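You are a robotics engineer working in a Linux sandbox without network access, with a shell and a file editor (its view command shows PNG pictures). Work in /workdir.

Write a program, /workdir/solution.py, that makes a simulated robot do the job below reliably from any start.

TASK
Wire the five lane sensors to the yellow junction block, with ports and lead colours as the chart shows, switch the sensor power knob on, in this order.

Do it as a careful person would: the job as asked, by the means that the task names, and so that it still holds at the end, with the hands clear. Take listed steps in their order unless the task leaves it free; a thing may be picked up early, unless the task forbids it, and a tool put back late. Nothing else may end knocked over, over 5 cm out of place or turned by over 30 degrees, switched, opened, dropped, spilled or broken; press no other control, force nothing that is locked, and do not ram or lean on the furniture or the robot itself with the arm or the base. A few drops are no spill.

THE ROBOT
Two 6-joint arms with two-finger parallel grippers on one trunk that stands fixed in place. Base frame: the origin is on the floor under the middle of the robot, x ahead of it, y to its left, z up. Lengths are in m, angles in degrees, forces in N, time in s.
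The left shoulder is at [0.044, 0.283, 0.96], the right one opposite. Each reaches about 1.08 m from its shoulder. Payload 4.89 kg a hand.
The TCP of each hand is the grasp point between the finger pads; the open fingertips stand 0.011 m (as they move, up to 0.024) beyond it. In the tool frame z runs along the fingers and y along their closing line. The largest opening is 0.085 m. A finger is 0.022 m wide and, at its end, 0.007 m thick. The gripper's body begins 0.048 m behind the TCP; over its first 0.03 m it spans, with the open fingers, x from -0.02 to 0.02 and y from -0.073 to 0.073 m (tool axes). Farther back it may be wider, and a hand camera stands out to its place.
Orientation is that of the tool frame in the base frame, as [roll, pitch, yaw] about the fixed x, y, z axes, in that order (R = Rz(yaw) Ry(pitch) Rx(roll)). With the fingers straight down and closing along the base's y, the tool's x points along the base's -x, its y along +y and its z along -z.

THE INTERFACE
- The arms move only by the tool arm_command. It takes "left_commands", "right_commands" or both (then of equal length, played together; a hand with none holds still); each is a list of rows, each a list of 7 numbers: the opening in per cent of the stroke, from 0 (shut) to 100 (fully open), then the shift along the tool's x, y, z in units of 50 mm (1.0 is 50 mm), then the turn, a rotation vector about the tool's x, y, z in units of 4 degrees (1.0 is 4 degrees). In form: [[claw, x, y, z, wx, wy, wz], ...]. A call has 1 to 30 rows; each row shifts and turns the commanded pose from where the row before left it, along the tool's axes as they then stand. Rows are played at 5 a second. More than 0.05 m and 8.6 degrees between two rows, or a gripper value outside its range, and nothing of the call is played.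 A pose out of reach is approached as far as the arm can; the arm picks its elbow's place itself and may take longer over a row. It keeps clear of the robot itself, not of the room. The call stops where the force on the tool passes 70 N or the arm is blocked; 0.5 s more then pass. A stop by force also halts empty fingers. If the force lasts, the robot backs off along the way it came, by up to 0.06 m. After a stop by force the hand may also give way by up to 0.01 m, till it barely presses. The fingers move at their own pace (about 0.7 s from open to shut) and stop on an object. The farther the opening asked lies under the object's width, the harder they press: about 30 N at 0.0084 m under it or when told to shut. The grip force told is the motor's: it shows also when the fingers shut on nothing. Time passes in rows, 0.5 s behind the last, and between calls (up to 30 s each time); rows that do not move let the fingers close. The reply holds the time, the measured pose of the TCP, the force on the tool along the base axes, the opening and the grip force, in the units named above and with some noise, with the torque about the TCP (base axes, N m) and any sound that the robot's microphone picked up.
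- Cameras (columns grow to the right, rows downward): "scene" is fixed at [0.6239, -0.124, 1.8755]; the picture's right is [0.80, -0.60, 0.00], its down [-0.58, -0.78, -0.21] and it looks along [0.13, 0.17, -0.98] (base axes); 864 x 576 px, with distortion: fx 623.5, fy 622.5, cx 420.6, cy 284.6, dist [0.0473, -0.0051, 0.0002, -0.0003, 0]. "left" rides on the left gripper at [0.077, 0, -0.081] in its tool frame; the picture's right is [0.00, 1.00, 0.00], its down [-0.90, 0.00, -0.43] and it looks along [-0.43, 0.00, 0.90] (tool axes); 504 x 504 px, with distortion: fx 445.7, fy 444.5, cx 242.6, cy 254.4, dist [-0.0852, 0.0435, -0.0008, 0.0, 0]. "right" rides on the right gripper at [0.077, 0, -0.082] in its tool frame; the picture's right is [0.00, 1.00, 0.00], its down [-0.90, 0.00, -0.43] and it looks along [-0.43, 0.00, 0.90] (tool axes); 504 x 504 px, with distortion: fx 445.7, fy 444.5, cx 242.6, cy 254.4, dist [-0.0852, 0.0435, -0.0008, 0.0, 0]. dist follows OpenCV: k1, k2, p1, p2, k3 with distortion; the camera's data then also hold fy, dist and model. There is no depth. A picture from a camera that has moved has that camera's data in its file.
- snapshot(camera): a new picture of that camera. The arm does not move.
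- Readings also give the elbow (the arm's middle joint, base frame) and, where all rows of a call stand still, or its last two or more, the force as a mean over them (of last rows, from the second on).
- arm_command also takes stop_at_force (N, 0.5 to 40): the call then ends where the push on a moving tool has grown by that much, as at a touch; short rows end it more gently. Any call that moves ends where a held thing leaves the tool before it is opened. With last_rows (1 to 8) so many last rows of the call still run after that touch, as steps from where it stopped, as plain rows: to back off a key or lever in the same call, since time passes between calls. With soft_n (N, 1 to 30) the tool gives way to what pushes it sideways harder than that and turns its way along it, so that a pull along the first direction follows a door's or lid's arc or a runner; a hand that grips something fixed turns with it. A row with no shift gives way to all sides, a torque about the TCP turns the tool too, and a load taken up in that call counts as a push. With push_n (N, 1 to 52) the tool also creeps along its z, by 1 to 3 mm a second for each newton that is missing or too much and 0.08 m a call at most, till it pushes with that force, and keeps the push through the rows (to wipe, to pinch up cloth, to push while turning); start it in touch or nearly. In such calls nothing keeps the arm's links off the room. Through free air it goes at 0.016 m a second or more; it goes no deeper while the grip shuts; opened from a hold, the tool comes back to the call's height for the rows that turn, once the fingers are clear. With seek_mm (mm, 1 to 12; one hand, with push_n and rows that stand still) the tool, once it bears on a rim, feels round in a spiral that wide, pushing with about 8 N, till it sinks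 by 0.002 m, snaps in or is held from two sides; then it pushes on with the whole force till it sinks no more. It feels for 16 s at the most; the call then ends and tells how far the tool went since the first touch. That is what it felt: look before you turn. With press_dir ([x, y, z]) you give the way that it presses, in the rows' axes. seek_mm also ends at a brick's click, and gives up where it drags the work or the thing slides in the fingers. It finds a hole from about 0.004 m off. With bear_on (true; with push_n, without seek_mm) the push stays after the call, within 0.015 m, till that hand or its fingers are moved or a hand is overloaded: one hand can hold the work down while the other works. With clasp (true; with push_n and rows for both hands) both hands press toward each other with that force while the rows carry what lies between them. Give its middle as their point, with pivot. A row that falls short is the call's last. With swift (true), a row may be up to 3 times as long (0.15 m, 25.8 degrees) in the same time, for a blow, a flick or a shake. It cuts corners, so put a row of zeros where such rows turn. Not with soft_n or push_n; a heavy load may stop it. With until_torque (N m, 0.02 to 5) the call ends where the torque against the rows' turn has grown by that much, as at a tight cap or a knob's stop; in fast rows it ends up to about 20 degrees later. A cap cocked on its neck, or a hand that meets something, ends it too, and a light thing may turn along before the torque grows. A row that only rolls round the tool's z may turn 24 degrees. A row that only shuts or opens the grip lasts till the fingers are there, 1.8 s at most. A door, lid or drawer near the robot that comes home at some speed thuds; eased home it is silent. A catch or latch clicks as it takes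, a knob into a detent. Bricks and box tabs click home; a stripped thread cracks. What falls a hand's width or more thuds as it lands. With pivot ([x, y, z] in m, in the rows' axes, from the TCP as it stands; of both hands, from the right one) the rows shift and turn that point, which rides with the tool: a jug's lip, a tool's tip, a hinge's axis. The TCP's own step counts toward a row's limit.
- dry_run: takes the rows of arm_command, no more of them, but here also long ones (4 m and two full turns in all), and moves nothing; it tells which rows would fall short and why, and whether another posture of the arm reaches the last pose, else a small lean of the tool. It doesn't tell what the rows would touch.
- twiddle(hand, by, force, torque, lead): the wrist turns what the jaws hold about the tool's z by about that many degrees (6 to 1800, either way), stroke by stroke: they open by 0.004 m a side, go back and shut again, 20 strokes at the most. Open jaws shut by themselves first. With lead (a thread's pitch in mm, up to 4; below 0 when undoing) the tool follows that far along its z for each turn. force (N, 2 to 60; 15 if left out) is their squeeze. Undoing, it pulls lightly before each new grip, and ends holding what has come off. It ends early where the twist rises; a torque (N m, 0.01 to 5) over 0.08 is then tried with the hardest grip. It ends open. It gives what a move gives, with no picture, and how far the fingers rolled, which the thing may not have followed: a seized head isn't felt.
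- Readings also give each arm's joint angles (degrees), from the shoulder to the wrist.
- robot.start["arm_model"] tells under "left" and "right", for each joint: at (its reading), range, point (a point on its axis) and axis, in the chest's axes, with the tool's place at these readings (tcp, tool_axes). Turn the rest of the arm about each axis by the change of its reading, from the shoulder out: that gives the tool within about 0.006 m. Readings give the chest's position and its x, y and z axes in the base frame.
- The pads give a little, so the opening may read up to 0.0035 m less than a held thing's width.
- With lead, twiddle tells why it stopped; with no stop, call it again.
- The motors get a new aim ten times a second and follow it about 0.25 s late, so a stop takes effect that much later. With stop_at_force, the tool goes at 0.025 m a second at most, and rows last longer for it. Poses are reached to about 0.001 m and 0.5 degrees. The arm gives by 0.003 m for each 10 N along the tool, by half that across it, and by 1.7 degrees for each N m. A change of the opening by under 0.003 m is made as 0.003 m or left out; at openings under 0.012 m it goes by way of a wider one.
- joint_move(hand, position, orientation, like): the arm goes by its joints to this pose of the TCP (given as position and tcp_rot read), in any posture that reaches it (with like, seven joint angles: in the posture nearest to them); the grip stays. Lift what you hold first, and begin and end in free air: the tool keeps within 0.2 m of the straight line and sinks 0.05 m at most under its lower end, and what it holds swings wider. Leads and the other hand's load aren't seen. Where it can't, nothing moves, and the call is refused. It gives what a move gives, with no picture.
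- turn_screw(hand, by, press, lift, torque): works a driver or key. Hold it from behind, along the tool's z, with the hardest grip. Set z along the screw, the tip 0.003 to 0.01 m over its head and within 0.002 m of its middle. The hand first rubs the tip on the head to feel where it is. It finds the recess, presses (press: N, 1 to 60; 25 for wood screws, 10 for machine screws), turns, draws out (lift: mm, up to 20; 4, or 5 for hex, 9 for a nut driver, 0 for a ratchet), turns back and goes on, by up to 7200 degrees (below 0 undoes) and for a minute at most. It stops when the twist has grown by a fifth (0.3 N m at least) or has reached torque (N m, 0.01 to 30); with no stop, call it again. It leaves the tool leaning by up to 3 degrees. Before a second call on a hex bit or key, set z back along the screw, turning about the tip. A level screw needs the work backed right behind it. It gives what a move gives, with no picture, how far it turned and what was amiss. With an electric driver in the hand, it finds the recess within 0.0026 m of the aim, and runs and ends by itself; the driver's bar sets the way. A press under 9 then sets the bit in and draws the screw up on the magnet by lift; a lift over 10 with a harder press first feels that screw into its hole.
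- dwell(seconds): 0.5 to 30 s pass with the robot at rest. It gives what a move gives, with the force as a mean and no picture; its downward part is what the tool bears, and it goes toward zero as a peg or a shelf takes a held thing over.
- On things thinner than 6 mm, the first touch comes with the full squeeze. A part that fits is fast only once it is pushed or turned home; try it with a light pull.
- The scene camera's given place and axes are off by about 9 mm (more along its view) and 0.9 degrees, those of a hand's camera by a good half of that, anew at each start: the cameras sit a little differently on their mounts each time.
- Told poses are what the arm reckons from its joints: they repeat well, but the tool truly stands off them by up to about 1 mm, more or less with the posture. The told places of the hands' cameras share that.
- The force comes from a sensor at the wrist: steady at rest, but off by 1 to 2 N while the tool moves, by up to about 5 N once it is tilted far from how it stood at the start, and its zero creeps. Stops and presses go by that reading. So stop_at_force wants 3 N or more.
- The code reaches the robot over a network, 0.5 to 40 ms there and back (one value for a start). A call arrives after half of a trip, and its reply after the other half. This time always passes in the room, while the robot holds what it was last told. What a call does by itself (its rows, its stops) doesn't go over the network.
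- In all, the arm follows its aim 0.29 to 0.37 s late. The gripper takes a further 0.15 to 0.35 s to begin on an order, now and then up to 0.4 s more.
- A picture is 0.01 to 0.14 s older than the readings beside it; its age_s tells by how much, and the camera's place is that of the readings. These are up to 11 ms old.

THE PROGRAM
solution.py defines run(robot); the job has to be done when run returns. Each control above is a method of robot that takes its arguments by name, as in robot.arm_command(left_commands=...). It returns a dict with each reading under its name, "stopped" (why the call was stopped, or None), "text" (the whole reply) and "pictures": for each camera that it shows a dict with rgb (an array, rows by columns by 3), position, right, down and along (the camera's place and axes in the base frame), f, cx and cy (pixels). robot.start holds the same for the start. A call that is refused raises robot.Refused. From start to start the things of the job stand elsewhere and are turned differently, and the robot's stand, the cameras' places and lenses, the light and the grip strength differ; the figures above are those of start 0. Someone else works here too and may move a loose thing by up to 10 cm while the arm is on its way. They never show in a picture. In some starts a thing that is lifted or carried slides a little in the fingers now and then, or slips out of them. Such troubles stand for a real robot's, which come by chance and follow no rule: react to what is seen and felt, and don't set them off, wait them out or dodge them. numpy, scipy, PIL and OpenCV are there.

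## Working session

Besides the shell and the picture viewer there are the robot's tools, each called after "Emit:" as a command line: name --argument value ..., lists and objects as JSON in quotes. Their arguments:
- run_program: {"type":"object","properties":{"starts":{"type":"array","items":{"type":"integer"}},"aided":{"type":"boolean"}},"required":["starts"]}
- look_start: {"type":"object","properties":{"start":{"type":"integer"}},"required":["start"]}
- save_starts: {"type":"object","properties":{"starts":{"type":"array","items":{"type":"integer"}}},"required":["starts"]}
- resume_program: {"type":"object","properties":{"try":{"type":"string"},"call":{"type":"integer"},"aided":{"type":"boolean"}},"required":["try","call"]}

Start 0 reads:
clock: 0.0
left_position: [0.5101, 0.2316, 1.1897]
left_tcp_rot: [-180.0, 0.0, 180.0]
left_wrist_force: [0.0, 0.0, 0.0]
left_torque: [0.0, 0.0, 0.0]
left_finger_gap: 0.0853
left_grasp_force: 0.1
left_joint angles: [6.7, -2.7, 0.0, 85.8, 83.2, 90.0, 6.7]
left_elbow: [0.0391, 0.415, 1.3852]
right_position: [0.5366, -0.1624, 1.1721]
right_tcp_rot: [180.0, 0.0, -180.0]
right_wrist_force: [0.0, 0.0, 0.0]
right_torque: [0.0, 0.0, 0.0]
right_finger_gap: 0.0853
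right_grasp_force: 0.0
right_joint angles: [14.1, 4.7, 0.0, 80.9, 85.5, 90.0, 14.1]
right_elbow: [0.0921, -0.405, 1.3841]
chest position: [-0.0, 0.0001, 0.9602]
chest axes: [[1.0, 0.0, 0.0], [0.0, 1.0, 0.0], [0.0, 0.0, 1.0]]
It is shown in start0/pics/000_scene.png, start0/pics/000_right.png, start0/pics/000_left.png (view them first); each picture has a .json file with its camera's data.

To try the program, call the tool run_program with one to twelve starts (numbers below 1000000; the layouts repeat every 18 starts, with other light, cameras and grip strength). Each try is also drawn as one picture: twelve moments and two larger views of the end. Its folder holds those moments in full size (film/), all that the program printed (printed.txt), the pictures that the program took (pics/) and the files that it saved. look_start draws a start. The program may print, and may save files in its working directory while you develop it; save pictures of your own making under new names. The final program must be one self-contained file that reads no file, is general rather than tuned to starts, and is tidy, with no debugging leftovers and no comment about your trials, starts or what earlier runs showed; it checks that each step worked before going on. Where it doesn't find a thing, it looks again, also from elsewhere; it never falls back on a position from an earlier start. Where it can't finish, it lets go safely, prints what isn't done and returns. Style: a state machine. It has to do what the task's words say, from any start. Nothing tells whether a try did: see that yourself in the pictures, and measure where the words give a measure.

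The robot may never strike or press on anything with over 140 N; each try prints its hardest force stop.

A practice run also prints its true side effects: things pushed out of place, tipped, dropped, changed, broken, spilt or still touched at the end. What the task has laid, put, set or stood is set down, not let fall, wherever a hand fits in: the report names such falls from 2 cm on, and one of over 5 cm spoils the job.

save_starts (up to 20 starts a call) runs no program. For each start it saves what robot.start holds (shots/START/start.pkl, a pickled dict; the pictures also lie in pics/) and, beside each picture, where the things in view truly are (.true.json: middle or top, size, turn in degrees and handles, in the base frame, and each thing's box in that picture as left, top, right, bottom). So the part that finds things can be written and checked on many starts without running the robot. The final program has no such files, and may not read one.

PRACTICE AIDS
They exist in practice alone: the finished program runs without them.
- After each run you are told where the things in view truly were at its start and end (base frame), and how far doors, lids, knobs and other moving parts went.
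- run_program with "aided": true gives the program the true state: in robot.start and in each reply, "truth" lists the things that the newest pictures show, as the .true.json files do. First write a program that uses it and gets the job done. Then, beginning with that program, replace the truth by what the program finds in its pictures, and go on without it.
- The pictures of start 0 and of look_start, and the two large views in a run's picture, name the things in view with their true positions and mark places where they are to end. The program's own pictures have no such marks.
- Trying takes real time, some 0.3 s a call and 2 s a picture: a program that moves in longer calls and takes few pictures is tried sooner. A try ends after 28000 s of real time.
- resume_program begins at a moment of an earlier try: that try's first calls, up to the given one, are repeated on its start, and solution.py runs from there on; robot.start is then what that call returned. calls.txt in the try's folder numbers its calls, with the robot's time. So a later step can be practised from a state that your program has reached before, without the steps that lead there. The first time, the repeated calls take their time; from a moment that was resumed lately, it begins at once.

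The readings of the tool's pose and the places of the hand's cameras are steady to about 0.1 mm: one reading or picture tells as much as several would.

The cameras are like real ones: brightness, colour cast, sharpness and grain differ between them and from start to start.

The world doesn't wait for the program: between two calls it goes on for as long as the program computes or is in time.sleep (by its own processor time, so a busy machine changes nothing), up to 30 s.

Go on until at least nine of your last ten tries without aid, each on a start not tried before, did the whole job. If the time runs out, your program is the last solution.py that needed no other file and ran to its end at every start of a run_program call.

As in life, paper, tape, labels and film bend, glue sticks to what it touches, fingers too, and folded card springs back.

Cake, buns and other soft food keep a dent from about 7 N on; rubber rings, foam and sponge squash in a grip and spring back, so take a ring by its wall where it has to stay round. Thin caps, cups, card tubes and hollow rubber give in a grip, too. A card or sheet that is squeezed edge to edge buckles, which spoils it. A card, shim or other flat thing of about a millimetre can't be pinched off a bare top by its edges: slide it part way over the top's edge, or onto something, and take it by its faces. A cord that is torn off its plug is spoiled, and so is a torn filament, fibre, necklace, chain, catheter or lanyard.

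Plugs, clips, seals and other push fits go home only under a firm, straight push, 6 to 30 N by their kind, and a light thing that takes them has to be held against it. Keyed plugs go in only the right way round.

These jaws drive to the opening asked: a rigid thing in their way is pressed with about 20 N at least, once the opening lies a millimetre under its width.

```bash
cd /workdir; ls -laR . | head -50; cat start0/pics/*.json; nproc; free -g; python3 -c "import cv2, numpy, scipy; print(cv2.__version__, numpy.__version__, scipy.__version__)"
```

```text
.:
total 16
drwxr-xr-x  4 agent agent 4096 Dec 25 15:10 .
drwxr-xr-x 22 root  root  4096 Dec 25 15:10 ..
drwxr-xr-x  2 agent agent 4096 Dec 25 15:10 pics
drwxr-xr-x  3 agent agent 4096 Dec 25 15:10 start0

./pics:
total 8
drwxr-xr-x 2 agent agent 4096 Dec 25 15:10 .
drwxr-xr-x 4 agent agent 4096 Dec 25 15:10 ..

./start0:
total 12
drwxr-xr-x 3 agent agent 4096 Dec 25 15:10 .
drwxr-xr-x 4 agent agent 4096 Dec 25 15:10 ..
drwxr-xr-x 2 agent agent 4096 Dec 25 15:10 pics

./start0/pics:
total 1300
drwxr-xr-x 2 agent agent   4096 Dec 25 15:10 .
drwxr-xr-x 3 agent agent   4096 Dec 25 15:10 ..
-rw-r--r-- 1 agent agent    269 Jan  1  1970 000_left.json
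-rw-r--r-- 1 agent agent 324749 Jan  1  1970 000_left.png
-rw-r--r-- 1 agent agent    271 Jan  1  1970 000_right.json
-rw-r--r-- 1 agent agent 307360 Jan  1  1970 000_right.png
-rw-r--r-- 1 agent agent    277 Jan  1  1970 000_scene.json
-rw-r--r-- 1 agent agent 669316 Jan  1  1970 000_scene.png
{"position": [0.4322, 0.2322, 1.2705], "right": [-0.0011, 1.0, 0.0012], "down": [0.902, 0.0004, 0.4315], "along": [0.4315, 0.0016, -0.902], "f": 445.7, "cx": 242.6, "cy": 254.4, "fy": 444.5, "dist": [-0.0852, 0.0435, -0.0008, 0.0, 0], "model": "radial", "age_s": 0.105}{"position": [0.4595, -0.1623, 1.2536], "right": [-0.0005, 1.0, 0.001], "down": [0.9027, 0.0002, 0.4302], "along": [0.4302, 0.0011, -0.9027], "f": 445.7, "cx": 242.6, "cy": 254.4, "fy": 444.5, "dist": [-0.0852, 0.0435, -0.0008, 0.0, 0], "model": "radial", "age_s": 0.131}{"position": [0.6239, -0.124, 1.8755], "right": [0.8014, -0.5982, 0.0], "down": [-0.5848, -0.7834, -0.2103], "along": [0.1258, 0.1686, -0.9776], "f": 623.5, "cx": 420.6, "cy": 284.6, "fy": 622.5, "dist": [0.0473, -0.0051, 0.0002, -0.0003, 0], "model": "radial", "age_s": 0.109}2
               total        used        free      shared  buff/cache   available
Mem:               3           0           3           0           0           3
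Swap:              0           0           0
4.12.0 2.3.5 1.16.1
```

View /workdir/start0/pics/000_scene.png

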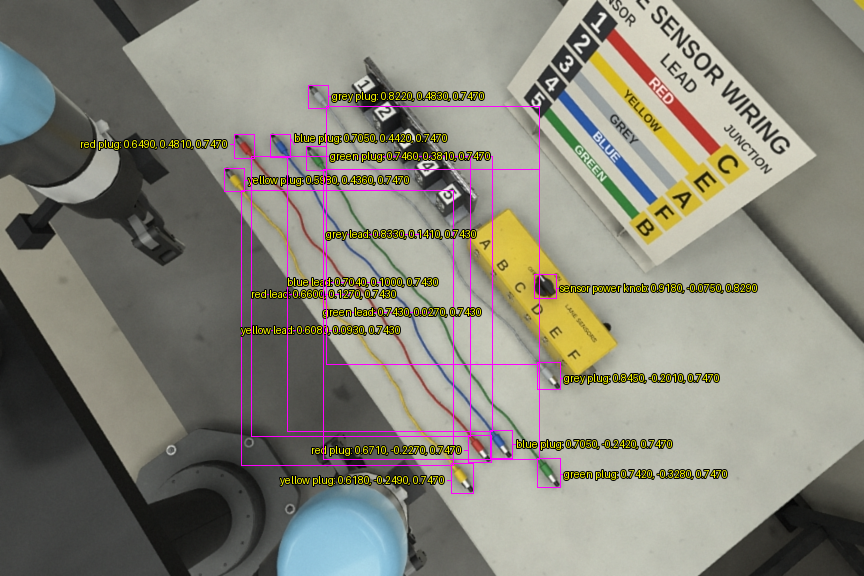

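View /workdir/start0/pics/000_right.png

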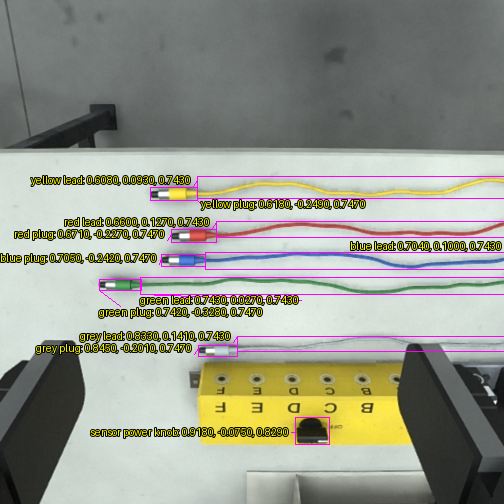

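View /workdir/start0/pics/000_left.png

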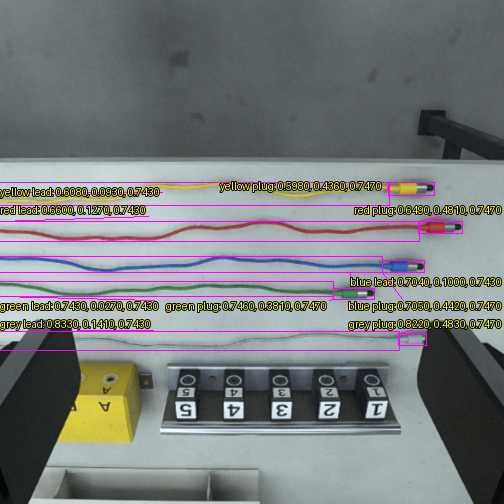

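Emit:
save_starts --starts '[0,1,2,3,4,5,6,7,8,9,10,11,12,13,14,15,16,17]'

```text
shots/0: start.pkl, pics/000_scene.true.json, pics/000_right.true.json, pics/000_left.true.json
shots/1: start.pkl, pics/000_scene.true.json, pics/000_right.true.json, pics/000_left.true.json
shots/2: start.pkl, pics/000_scene.true.json, pics/000_right.true.json, pics/000_left.true.json
shots/3: start.pkl, pics/000_scene.true.json, pics/000_right.true.json, pics/000_left.true.json
shots/4: start.pkl, pics/000_scene.true.json, pics/000_right.true.json, pics/000_left.true.json
shots/5: start.pkl, pics/000_scene.true.json, pics/000_right.true.json, pics/000_left.true.json
shots/6: start.pkl, pics/000_scene.true.json, pics/000_right.true.json, pics/000_left.true.json
shots/7: start.pkl, pics/000_scene.true.json, pics/000_right.true.json, pics/000_left.true.json
shots/8: start.pkl, pics/000_scene.true.json, pics/000_right.true.json, pics/000_left.true.json
shots/9: start.pkl, pics/000_scene.true.json, pics/000_right.true.json, pics/000_left.true.json
shots/10: start.pkl, pics/000_scene.true.json, pics/000_right.true.json, pics/000_left.true.json
shots/11: start.pkl, pics/000_scene.true.json, pics/000_right.true.json, pics/000_left.true.json
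shots/12: start.pkl, pics/000_scene.true.json, pics/000_right.true.json, pics/000_left.true.json
shots/13: start.pkl, pics/000_scene.true.json, pics/000_right.true.json, pics/000_left.true.json
shots/14: start.pkl, pics/000_scene.true.json, pics/000_right.true.json, pics/000_left.true.json
shots/15: start.pkl, pics/000_scene.true.json, pics/000_right.true.json, pics/000_left.true.json
shots/16: start.pkl, pics/000_scene.true.json, pics/000_right.true.json, pics/000_left.true.json
shots/17: start.pkl, pics/000_scene.true.json, pics/000_right.true.json, pics/000_left.true.json
```

```bash
cd /workdir; ls -la shots/0 shots/0/pics; cat shots/0/pics/000_scene.true.json; echo; python3 -c "
import pickle
s=pickle.load(open('shots/0/start.pkl','rb'))
for k,v in s.items():
    if k=='pictures':
        for c,p in v.items(): print(c,{a:(b if a!='rgb' else b.shape) for a,b in p.items()})
    else: print(k,':',v)
"
```

```text
shots/0:
total 2964
drwxr-xr-x  3 agent agent    4096 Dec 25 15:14 .
drwxr-xr-x 20 agent agent    4096 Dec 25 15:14 ..
drwxr-xr-x  2 agent agent    4096 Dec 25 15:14 pics
-rw-r--r--  1 agent agent 3022040 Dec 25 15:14 start.pkl

shots/0/pics:
total 1316
drwxr-xr-x 2 agent agent   4096 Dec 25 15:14 .
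drwxr-xr-x 3 agent agent   4096 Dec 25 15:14 ..
-rw-r--r-- 1 agent agent    269 Jan  1  1970 000_left.json
-rw-r--r-- 1 agent agent 331005 Jan  1  1970 000_left.png
-rw-r--r-- 1 agent agent   2842 Jan  1  1970 000_left.true.json
-rw-r--r-- 1 agent agent    271 Jan  1  1970 000_right.json
-rw-r--r-- 1 agent agent 303270 Jan  1  1970 000_right.png
-rw-r--r-- 1 agent agent   2870 Jan  1  1970 000_right.true.json
-rw-r--r-- 1 agent agent    277 Jan  1  1970 000_scene.json
-rw-r--r-- 1 agent agent 672346 Jan  1  1970 000_scene.png
-rw-r--r-- 1 agent agent   3015 Jan  1  1970 000_scene.true.json
{"time_s": 0.0, "things": [{"name": "yellow lead", "centre": [0.608, 0.093, 0.743], "corners": [[0.599, 0.41, 0.747], [0.599, 0.41, 0.747], [0.617, -0.223, 0.747], [0.617, -0.223, 0.747]], "top_z": 0.747, "box": [241, 190, 453, 465]}, {"name": "yellow plug", "centre": [0.598, 0.436, 0.747], "size": [0.015, 0.015, 0.055], "yaw": 7.0, "tilt": 90, "foot_top_z": [0.74, 0.755], "box": [224, 168, 244, 191]}, {"name": "yellow plug", "centre": [0.618, -0.249, 0.747], "size": [0.015, 0.015, 0.055], "yaw": 6.0, "tilt": 90, "foot_top_z": [0.74, 0.755], "box": [451, 463, 473, 493]}, {"name": "red lead", "centre": [0.66, 0.127, 0.743], "corners": [[0.65, 0.456, 0.747], [0.65, 0.456, 0.747], [0.671, -0.202, 0.747], [0.671, -0.202, 0.747]], "top_z": 0.747, "box": [251, 156, 470, 436]}, {"name": "red plug", "centre": [0.649, 0.481, 0.747], "size": [0.015, 0.015, 0.055], "yaw": 5.0, "tilt": 90, "foot_top_z": [0.74, 0.755], "box": [234, 134, 254, 158]}, {"name": "red plug", "centre": [0.671, -0.227, 0.747], "size": [0.015, 0.015, 0.055], "yaw": 4.0, "tilt": 90, "foot_top_z": [0.74, 0.755], "box": [468, 435, 491, 462]}, {"name": "blue lead", "centre": [0.704, 0.1, 0.743], "corners": [[0.705, 0.417, 0.747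], [0.705, 0.417, 0.747], [0.705, -0.217, 0.747], [0.705, -0.217, 0.747]], "top_z": 0.747, "box": [287, 156, 492, 431]}, {"name": "blue plug", "centre": [0.705, 0.442, 0.747], "size": [0.015, 0.015, 0.055], "yaw": 10.0, "tilt": 90, "foot_top_z": [0.74, 0.755], "box": [270, 134, 290, 157]}, {"name": "blue plug", "centre": [0.705, -0.242, 0.747], "size": [0.015, 0.015, 0.055], "yaw": 3.0, "tilt": 90, "foot_top_z": [0.74, 0.755], "box": [490, 430, 512, 458]}, {"name": "green lead", "centre": [0.743, 0.027, 0.743], "corners": [[0.746, 0.356, 0.747], [0.746, 0.356, 0.747], [0.742, -0.302, 0.747], [0.742, -0.302, 0.747]], "top_z": 0.747, "box": [323, 169, 539, 459]}, {"name": "green plug", "centre": [0.746, 0.381, 0.747], "size": [0.015, 0.015, 0.055], "yaw": 172.0, "tilt": 90, "foot_top_z": [0.74, 0.755], "box": [306, 146, 326, 170]}, {"name": "green plug", "centre": [0.742, -0.328, 0.747], "size": [0.015, 0.015, 0.055], "yaw": 168.0, "tilt": 90, "foot_top_z": [0.74, 0.755], "box": [537, 458, 560, 487]}, {"name": "grey lead", "centre": [0.833, 0.141, 0.743], "corners": [[0.823, 0.458, 0.747], [0.823, 0.458, 0.747], [0.845, -0.176, 0.747], [0.845, -0.176, 0.747]], "top_z": 0.747, "box": [326, 106, 539, 364]}, {"name": "grey plug", "centre": [0.822, 0.483, 0.747], "size": [0.015, 0.015, 0.055], "yaw": 176.0, "tilt": 90, "foot_top_z": [0.74, 0.755], "box": [308, 85, 328, 108]}, {"name": "grey plug", "centre": [0.845, -0.201, 0.747], "size": [0.015, 0.015, 0.055], "yaw": 179.0, "tilt": 90, "foot_top_z": [0.74, 0.755], "box": [537, 362, 560, 389]}, {"name": "sensor power knob", "centre": [0.918, -0.075, 0.829], "handles": [[0.918, -0.075, 0.834]], "moves": "turns", "axis": [0.0, 0.0, -1.0], "pivot": [0.918, -0.075, 0.817], "now": 0.0, "shut_open": [0.0, 90.0], "box": [534, 274, 556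, 298]}]}
stopped : None
text : clock: 0.0
left_position: [0.5101, 0.2316, 1.1897]
left_tcp_rot: [-180.0, 0.0, 180.0]
left_wrist_force: [0.0, 0.0, 0.0]
left_torque: [0.0, 0.0, 0.0]
left_finger_gap: 0.0853
left_grasp_force: 0.1
left_joint angles: [6.7, -2.7, 0.0, 85.8, 83.2, 90.0, 6.7]
left_elbow: [0.0391, 0.415, 1.3852]
right_position: [0.5366, -0.1624, 1.1721]
right_tcp_rot: [180.0, 0.0, -180.0]
right_wrist_force: [0.0, 0.0, 0.0]
right_torque: [0.0, 0.0, 0.0]
right_finger_gap: 0.0853
right_grasp_force: 0.0
right_joint angles: [14.1, 4.7, 0.0, 80.9, 85.5, 90.0, 14.1]
right_elbow: [0.0921, -0.405, 1.3841]
chest position: [-0.0, 0.0001, 0.9602]
chest axes: [[1.0, 0.0, 0.0], [0.0, 1.0, 0.0], [0.0, 0.0, 1.0]]
clock : 0.0
left_position : [0.5101, 0.2316, 1.1897]
left_tcp_rot : [-180.0, 0.0, 180.0]
left_wrist_force : [0.0, 0.0, 0.0]
left_torque : [0.0, 0.0, 0.0]
left_finger_gap : 0.0853
left_grasp_force : 0.1
left_joint angles : [6.7, -2.7, 0.0, 85.8, 83.2, 90.0, 6.7]
left_elbow : [0.0391, 0.415, 1.3852]
right_position : [0.5366, -0.1624, 1.1721]
right_tcp_rot : [180.0, 0.0, -180.0]
right_wrist_force : [0.0, 0.0, 0.0]
right_torque : [0.0, 0.0, 0.0]
right_finger_gap : 0.0853
right_grasp_force : 0.0
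right_joint angles : [14.1, 4.7, 0.0, 80.9, 85.5, 90.0, 14.1]
right_elbow : [0.0921, -0.405, 1.3841]
chest position : [-0.0, 0.0001, 0.9602]
chest axes : [[1.0, 0.0, 0.0], [0.0, 1.0, 0.0], [0.0, 0.0, 1.0]]
scene {'position': array([ 0.6239, -0.124 ,  1.8755]), 'right': array([ 0.8014, -0.5982,  0.    ]), 'down': array([-0.5848, -0.7834, -0.2103]), 'along': array([ 0.1258,  0.1686, -0.9776]), 'f': 623.5, 'cx': 420.6, 'cy': 284.6, 'fy': 622.5, 'dist': array([ 0.0473, -0.0051,  0.0002, -0.0003,  0.    ]), 'model': 'radial', 'age_s': 0.109, 'rgb': (576, 864, 3)}
right {'position': array([ 0.4595, -0.1623,  1.2536]), 'right': array([-5.e-04,  1.e+00,  1.e-03]), 'down': array([9.027e-01, 2.000e-04, 4.302e-01]), 'along': array([ 0.4302,  0.0011, -0.9027]), 'f': 445.7, 'cx': 242.6, 'cy': 254.4, 'fy': 444.5, 'dist': array([-0.0852,  0.0435, -0.0008,  0.    ,  0.    ]), 'model': 'radial', 'age_s': 0.131, 'rgb': (504, 504, 3)}
left {'position': array([0.4322, 0.2322, 1.2705]), 'right': array([-0.0011,  1.    ,  0.0012]), 'down': array([9.020e-01, 4.000e-04, 4.315e-01]), 'along': array([ 0.4315,  0.0016, -0.902 ]), 'f': 445.7, 'cx': 242.6, 'cy': 254.4, 'fy': 444.5, 'dist': array([-0.0852,  0.0435, -0.0008,  0.    ,  0.    ]), 'model': 'radial', 'age_s': 0.105, 'rgb': (504, 504, 3)}
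arm_model : {'left': {'at': [6.73, -2.71, 0.0, 85.83, 83.17, 89.99, 6.75], 'range': [[-170.0, 170.0], [-95.0, 112.0], [0.0, 0.0], [2.0, 164.0], [-66.0, 273.0], [-170.0, 170.0], [-175.0, 175.0]], 'point': [[0.06, 0.42, 0.0], [0.0438, 0.283, 0.0], [0.0438, 0.283, 0.0], [0.0392, 0.4154, 0.4245], [0.4257, 0.3698, 0.4715], [0.4108, 0.2436, 0.4715], [0.5102, 0.2319, 0.3716]], 'axis': [[0.0, 0.0, -1.0], [0.1173, 0.9931, 0.0], [0.0, 0.0, 0.0], [0.1173, 0.9931, 0.0], [-0.1173, -0.9931, 0.0], [0.9931, -0.1173, 0.0008], [-0.0008, 0.0003, 1.0]], 'slides': [False, False, False, False, False, False, False], 'tcp': [0.5104, 0.2318, 0.2295], 'tool_axes': [[-1.0, -0.0002, -0.0008], [-0.0002, 1.0, -0.0003], [0.0008, -0.0003, -1.0]]}, 'right': {'at': [14.09, 4.65, 0.0, 80.87, 85.48, 90.03, 14.13], 'range': [[-170.0, 170.0], [-95.0, 112.0], [0.0, 0.0], [2.0, 164.0], [-66.0, 273.0], [-170.0, 170.0], [-175.0, 175.0]], 'point': [[0.06, -0.42, 0.0], [0.0264, -0.2862, 0.0], [0.0264, -0.2862, 0.0], [0.0917, -0.4048, 0.4236], [0.4708, -0.3097, 0.4542], [0.4399, -0.1865, 0.4542], [0.5368, -0.1622, 0.3541]], 'axis': [[0.0, 0.0, 1.0], [-0.2435, 0.9699, 0.0], [0.0, 0.0, 0.0], [-0.2435, 0.9699, 0.0], [0.2435, -0.9699, 0.0], [-0.9699, -0.2435, 0.0007], [-0.0006, -0.0006, -1.0]], 'slides': [False, False, False, False, False, False, False], 'tcp': [0.5367, -0.1623, 0.2121], 'tool_axes': [[-1.0, 0.0006, 0.0006], [0.0006, 1.0, -0.0006], [-0.0006, -0.0006, -1.0]]}}
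```

```bash
cd /workdir; mkdir -p dev; cat > dev/mont.py <<'E'
import pickle, numpy as np, cv2
for g in range(3):
    ims=[]
    for i in range(6*g,6*g+6):
        s=pickle.load(open(f'shots/{i}/start.pkl','rb'))
        im=s['pictures']['scene']['rgb'].copy()
        cv2.putText(im,str(i),(10,40),0,1.3,(255,0,255),3)
        ims.append(im)
    m=np.vstack([np.hstack(ims[k:k+2]) for k in (0,2,4)])
    cv2.imwrite(f'dev/m{g}.png',m[:,:,::-1])
E
python3 dev/mont.py
```

```text
(no output)
```

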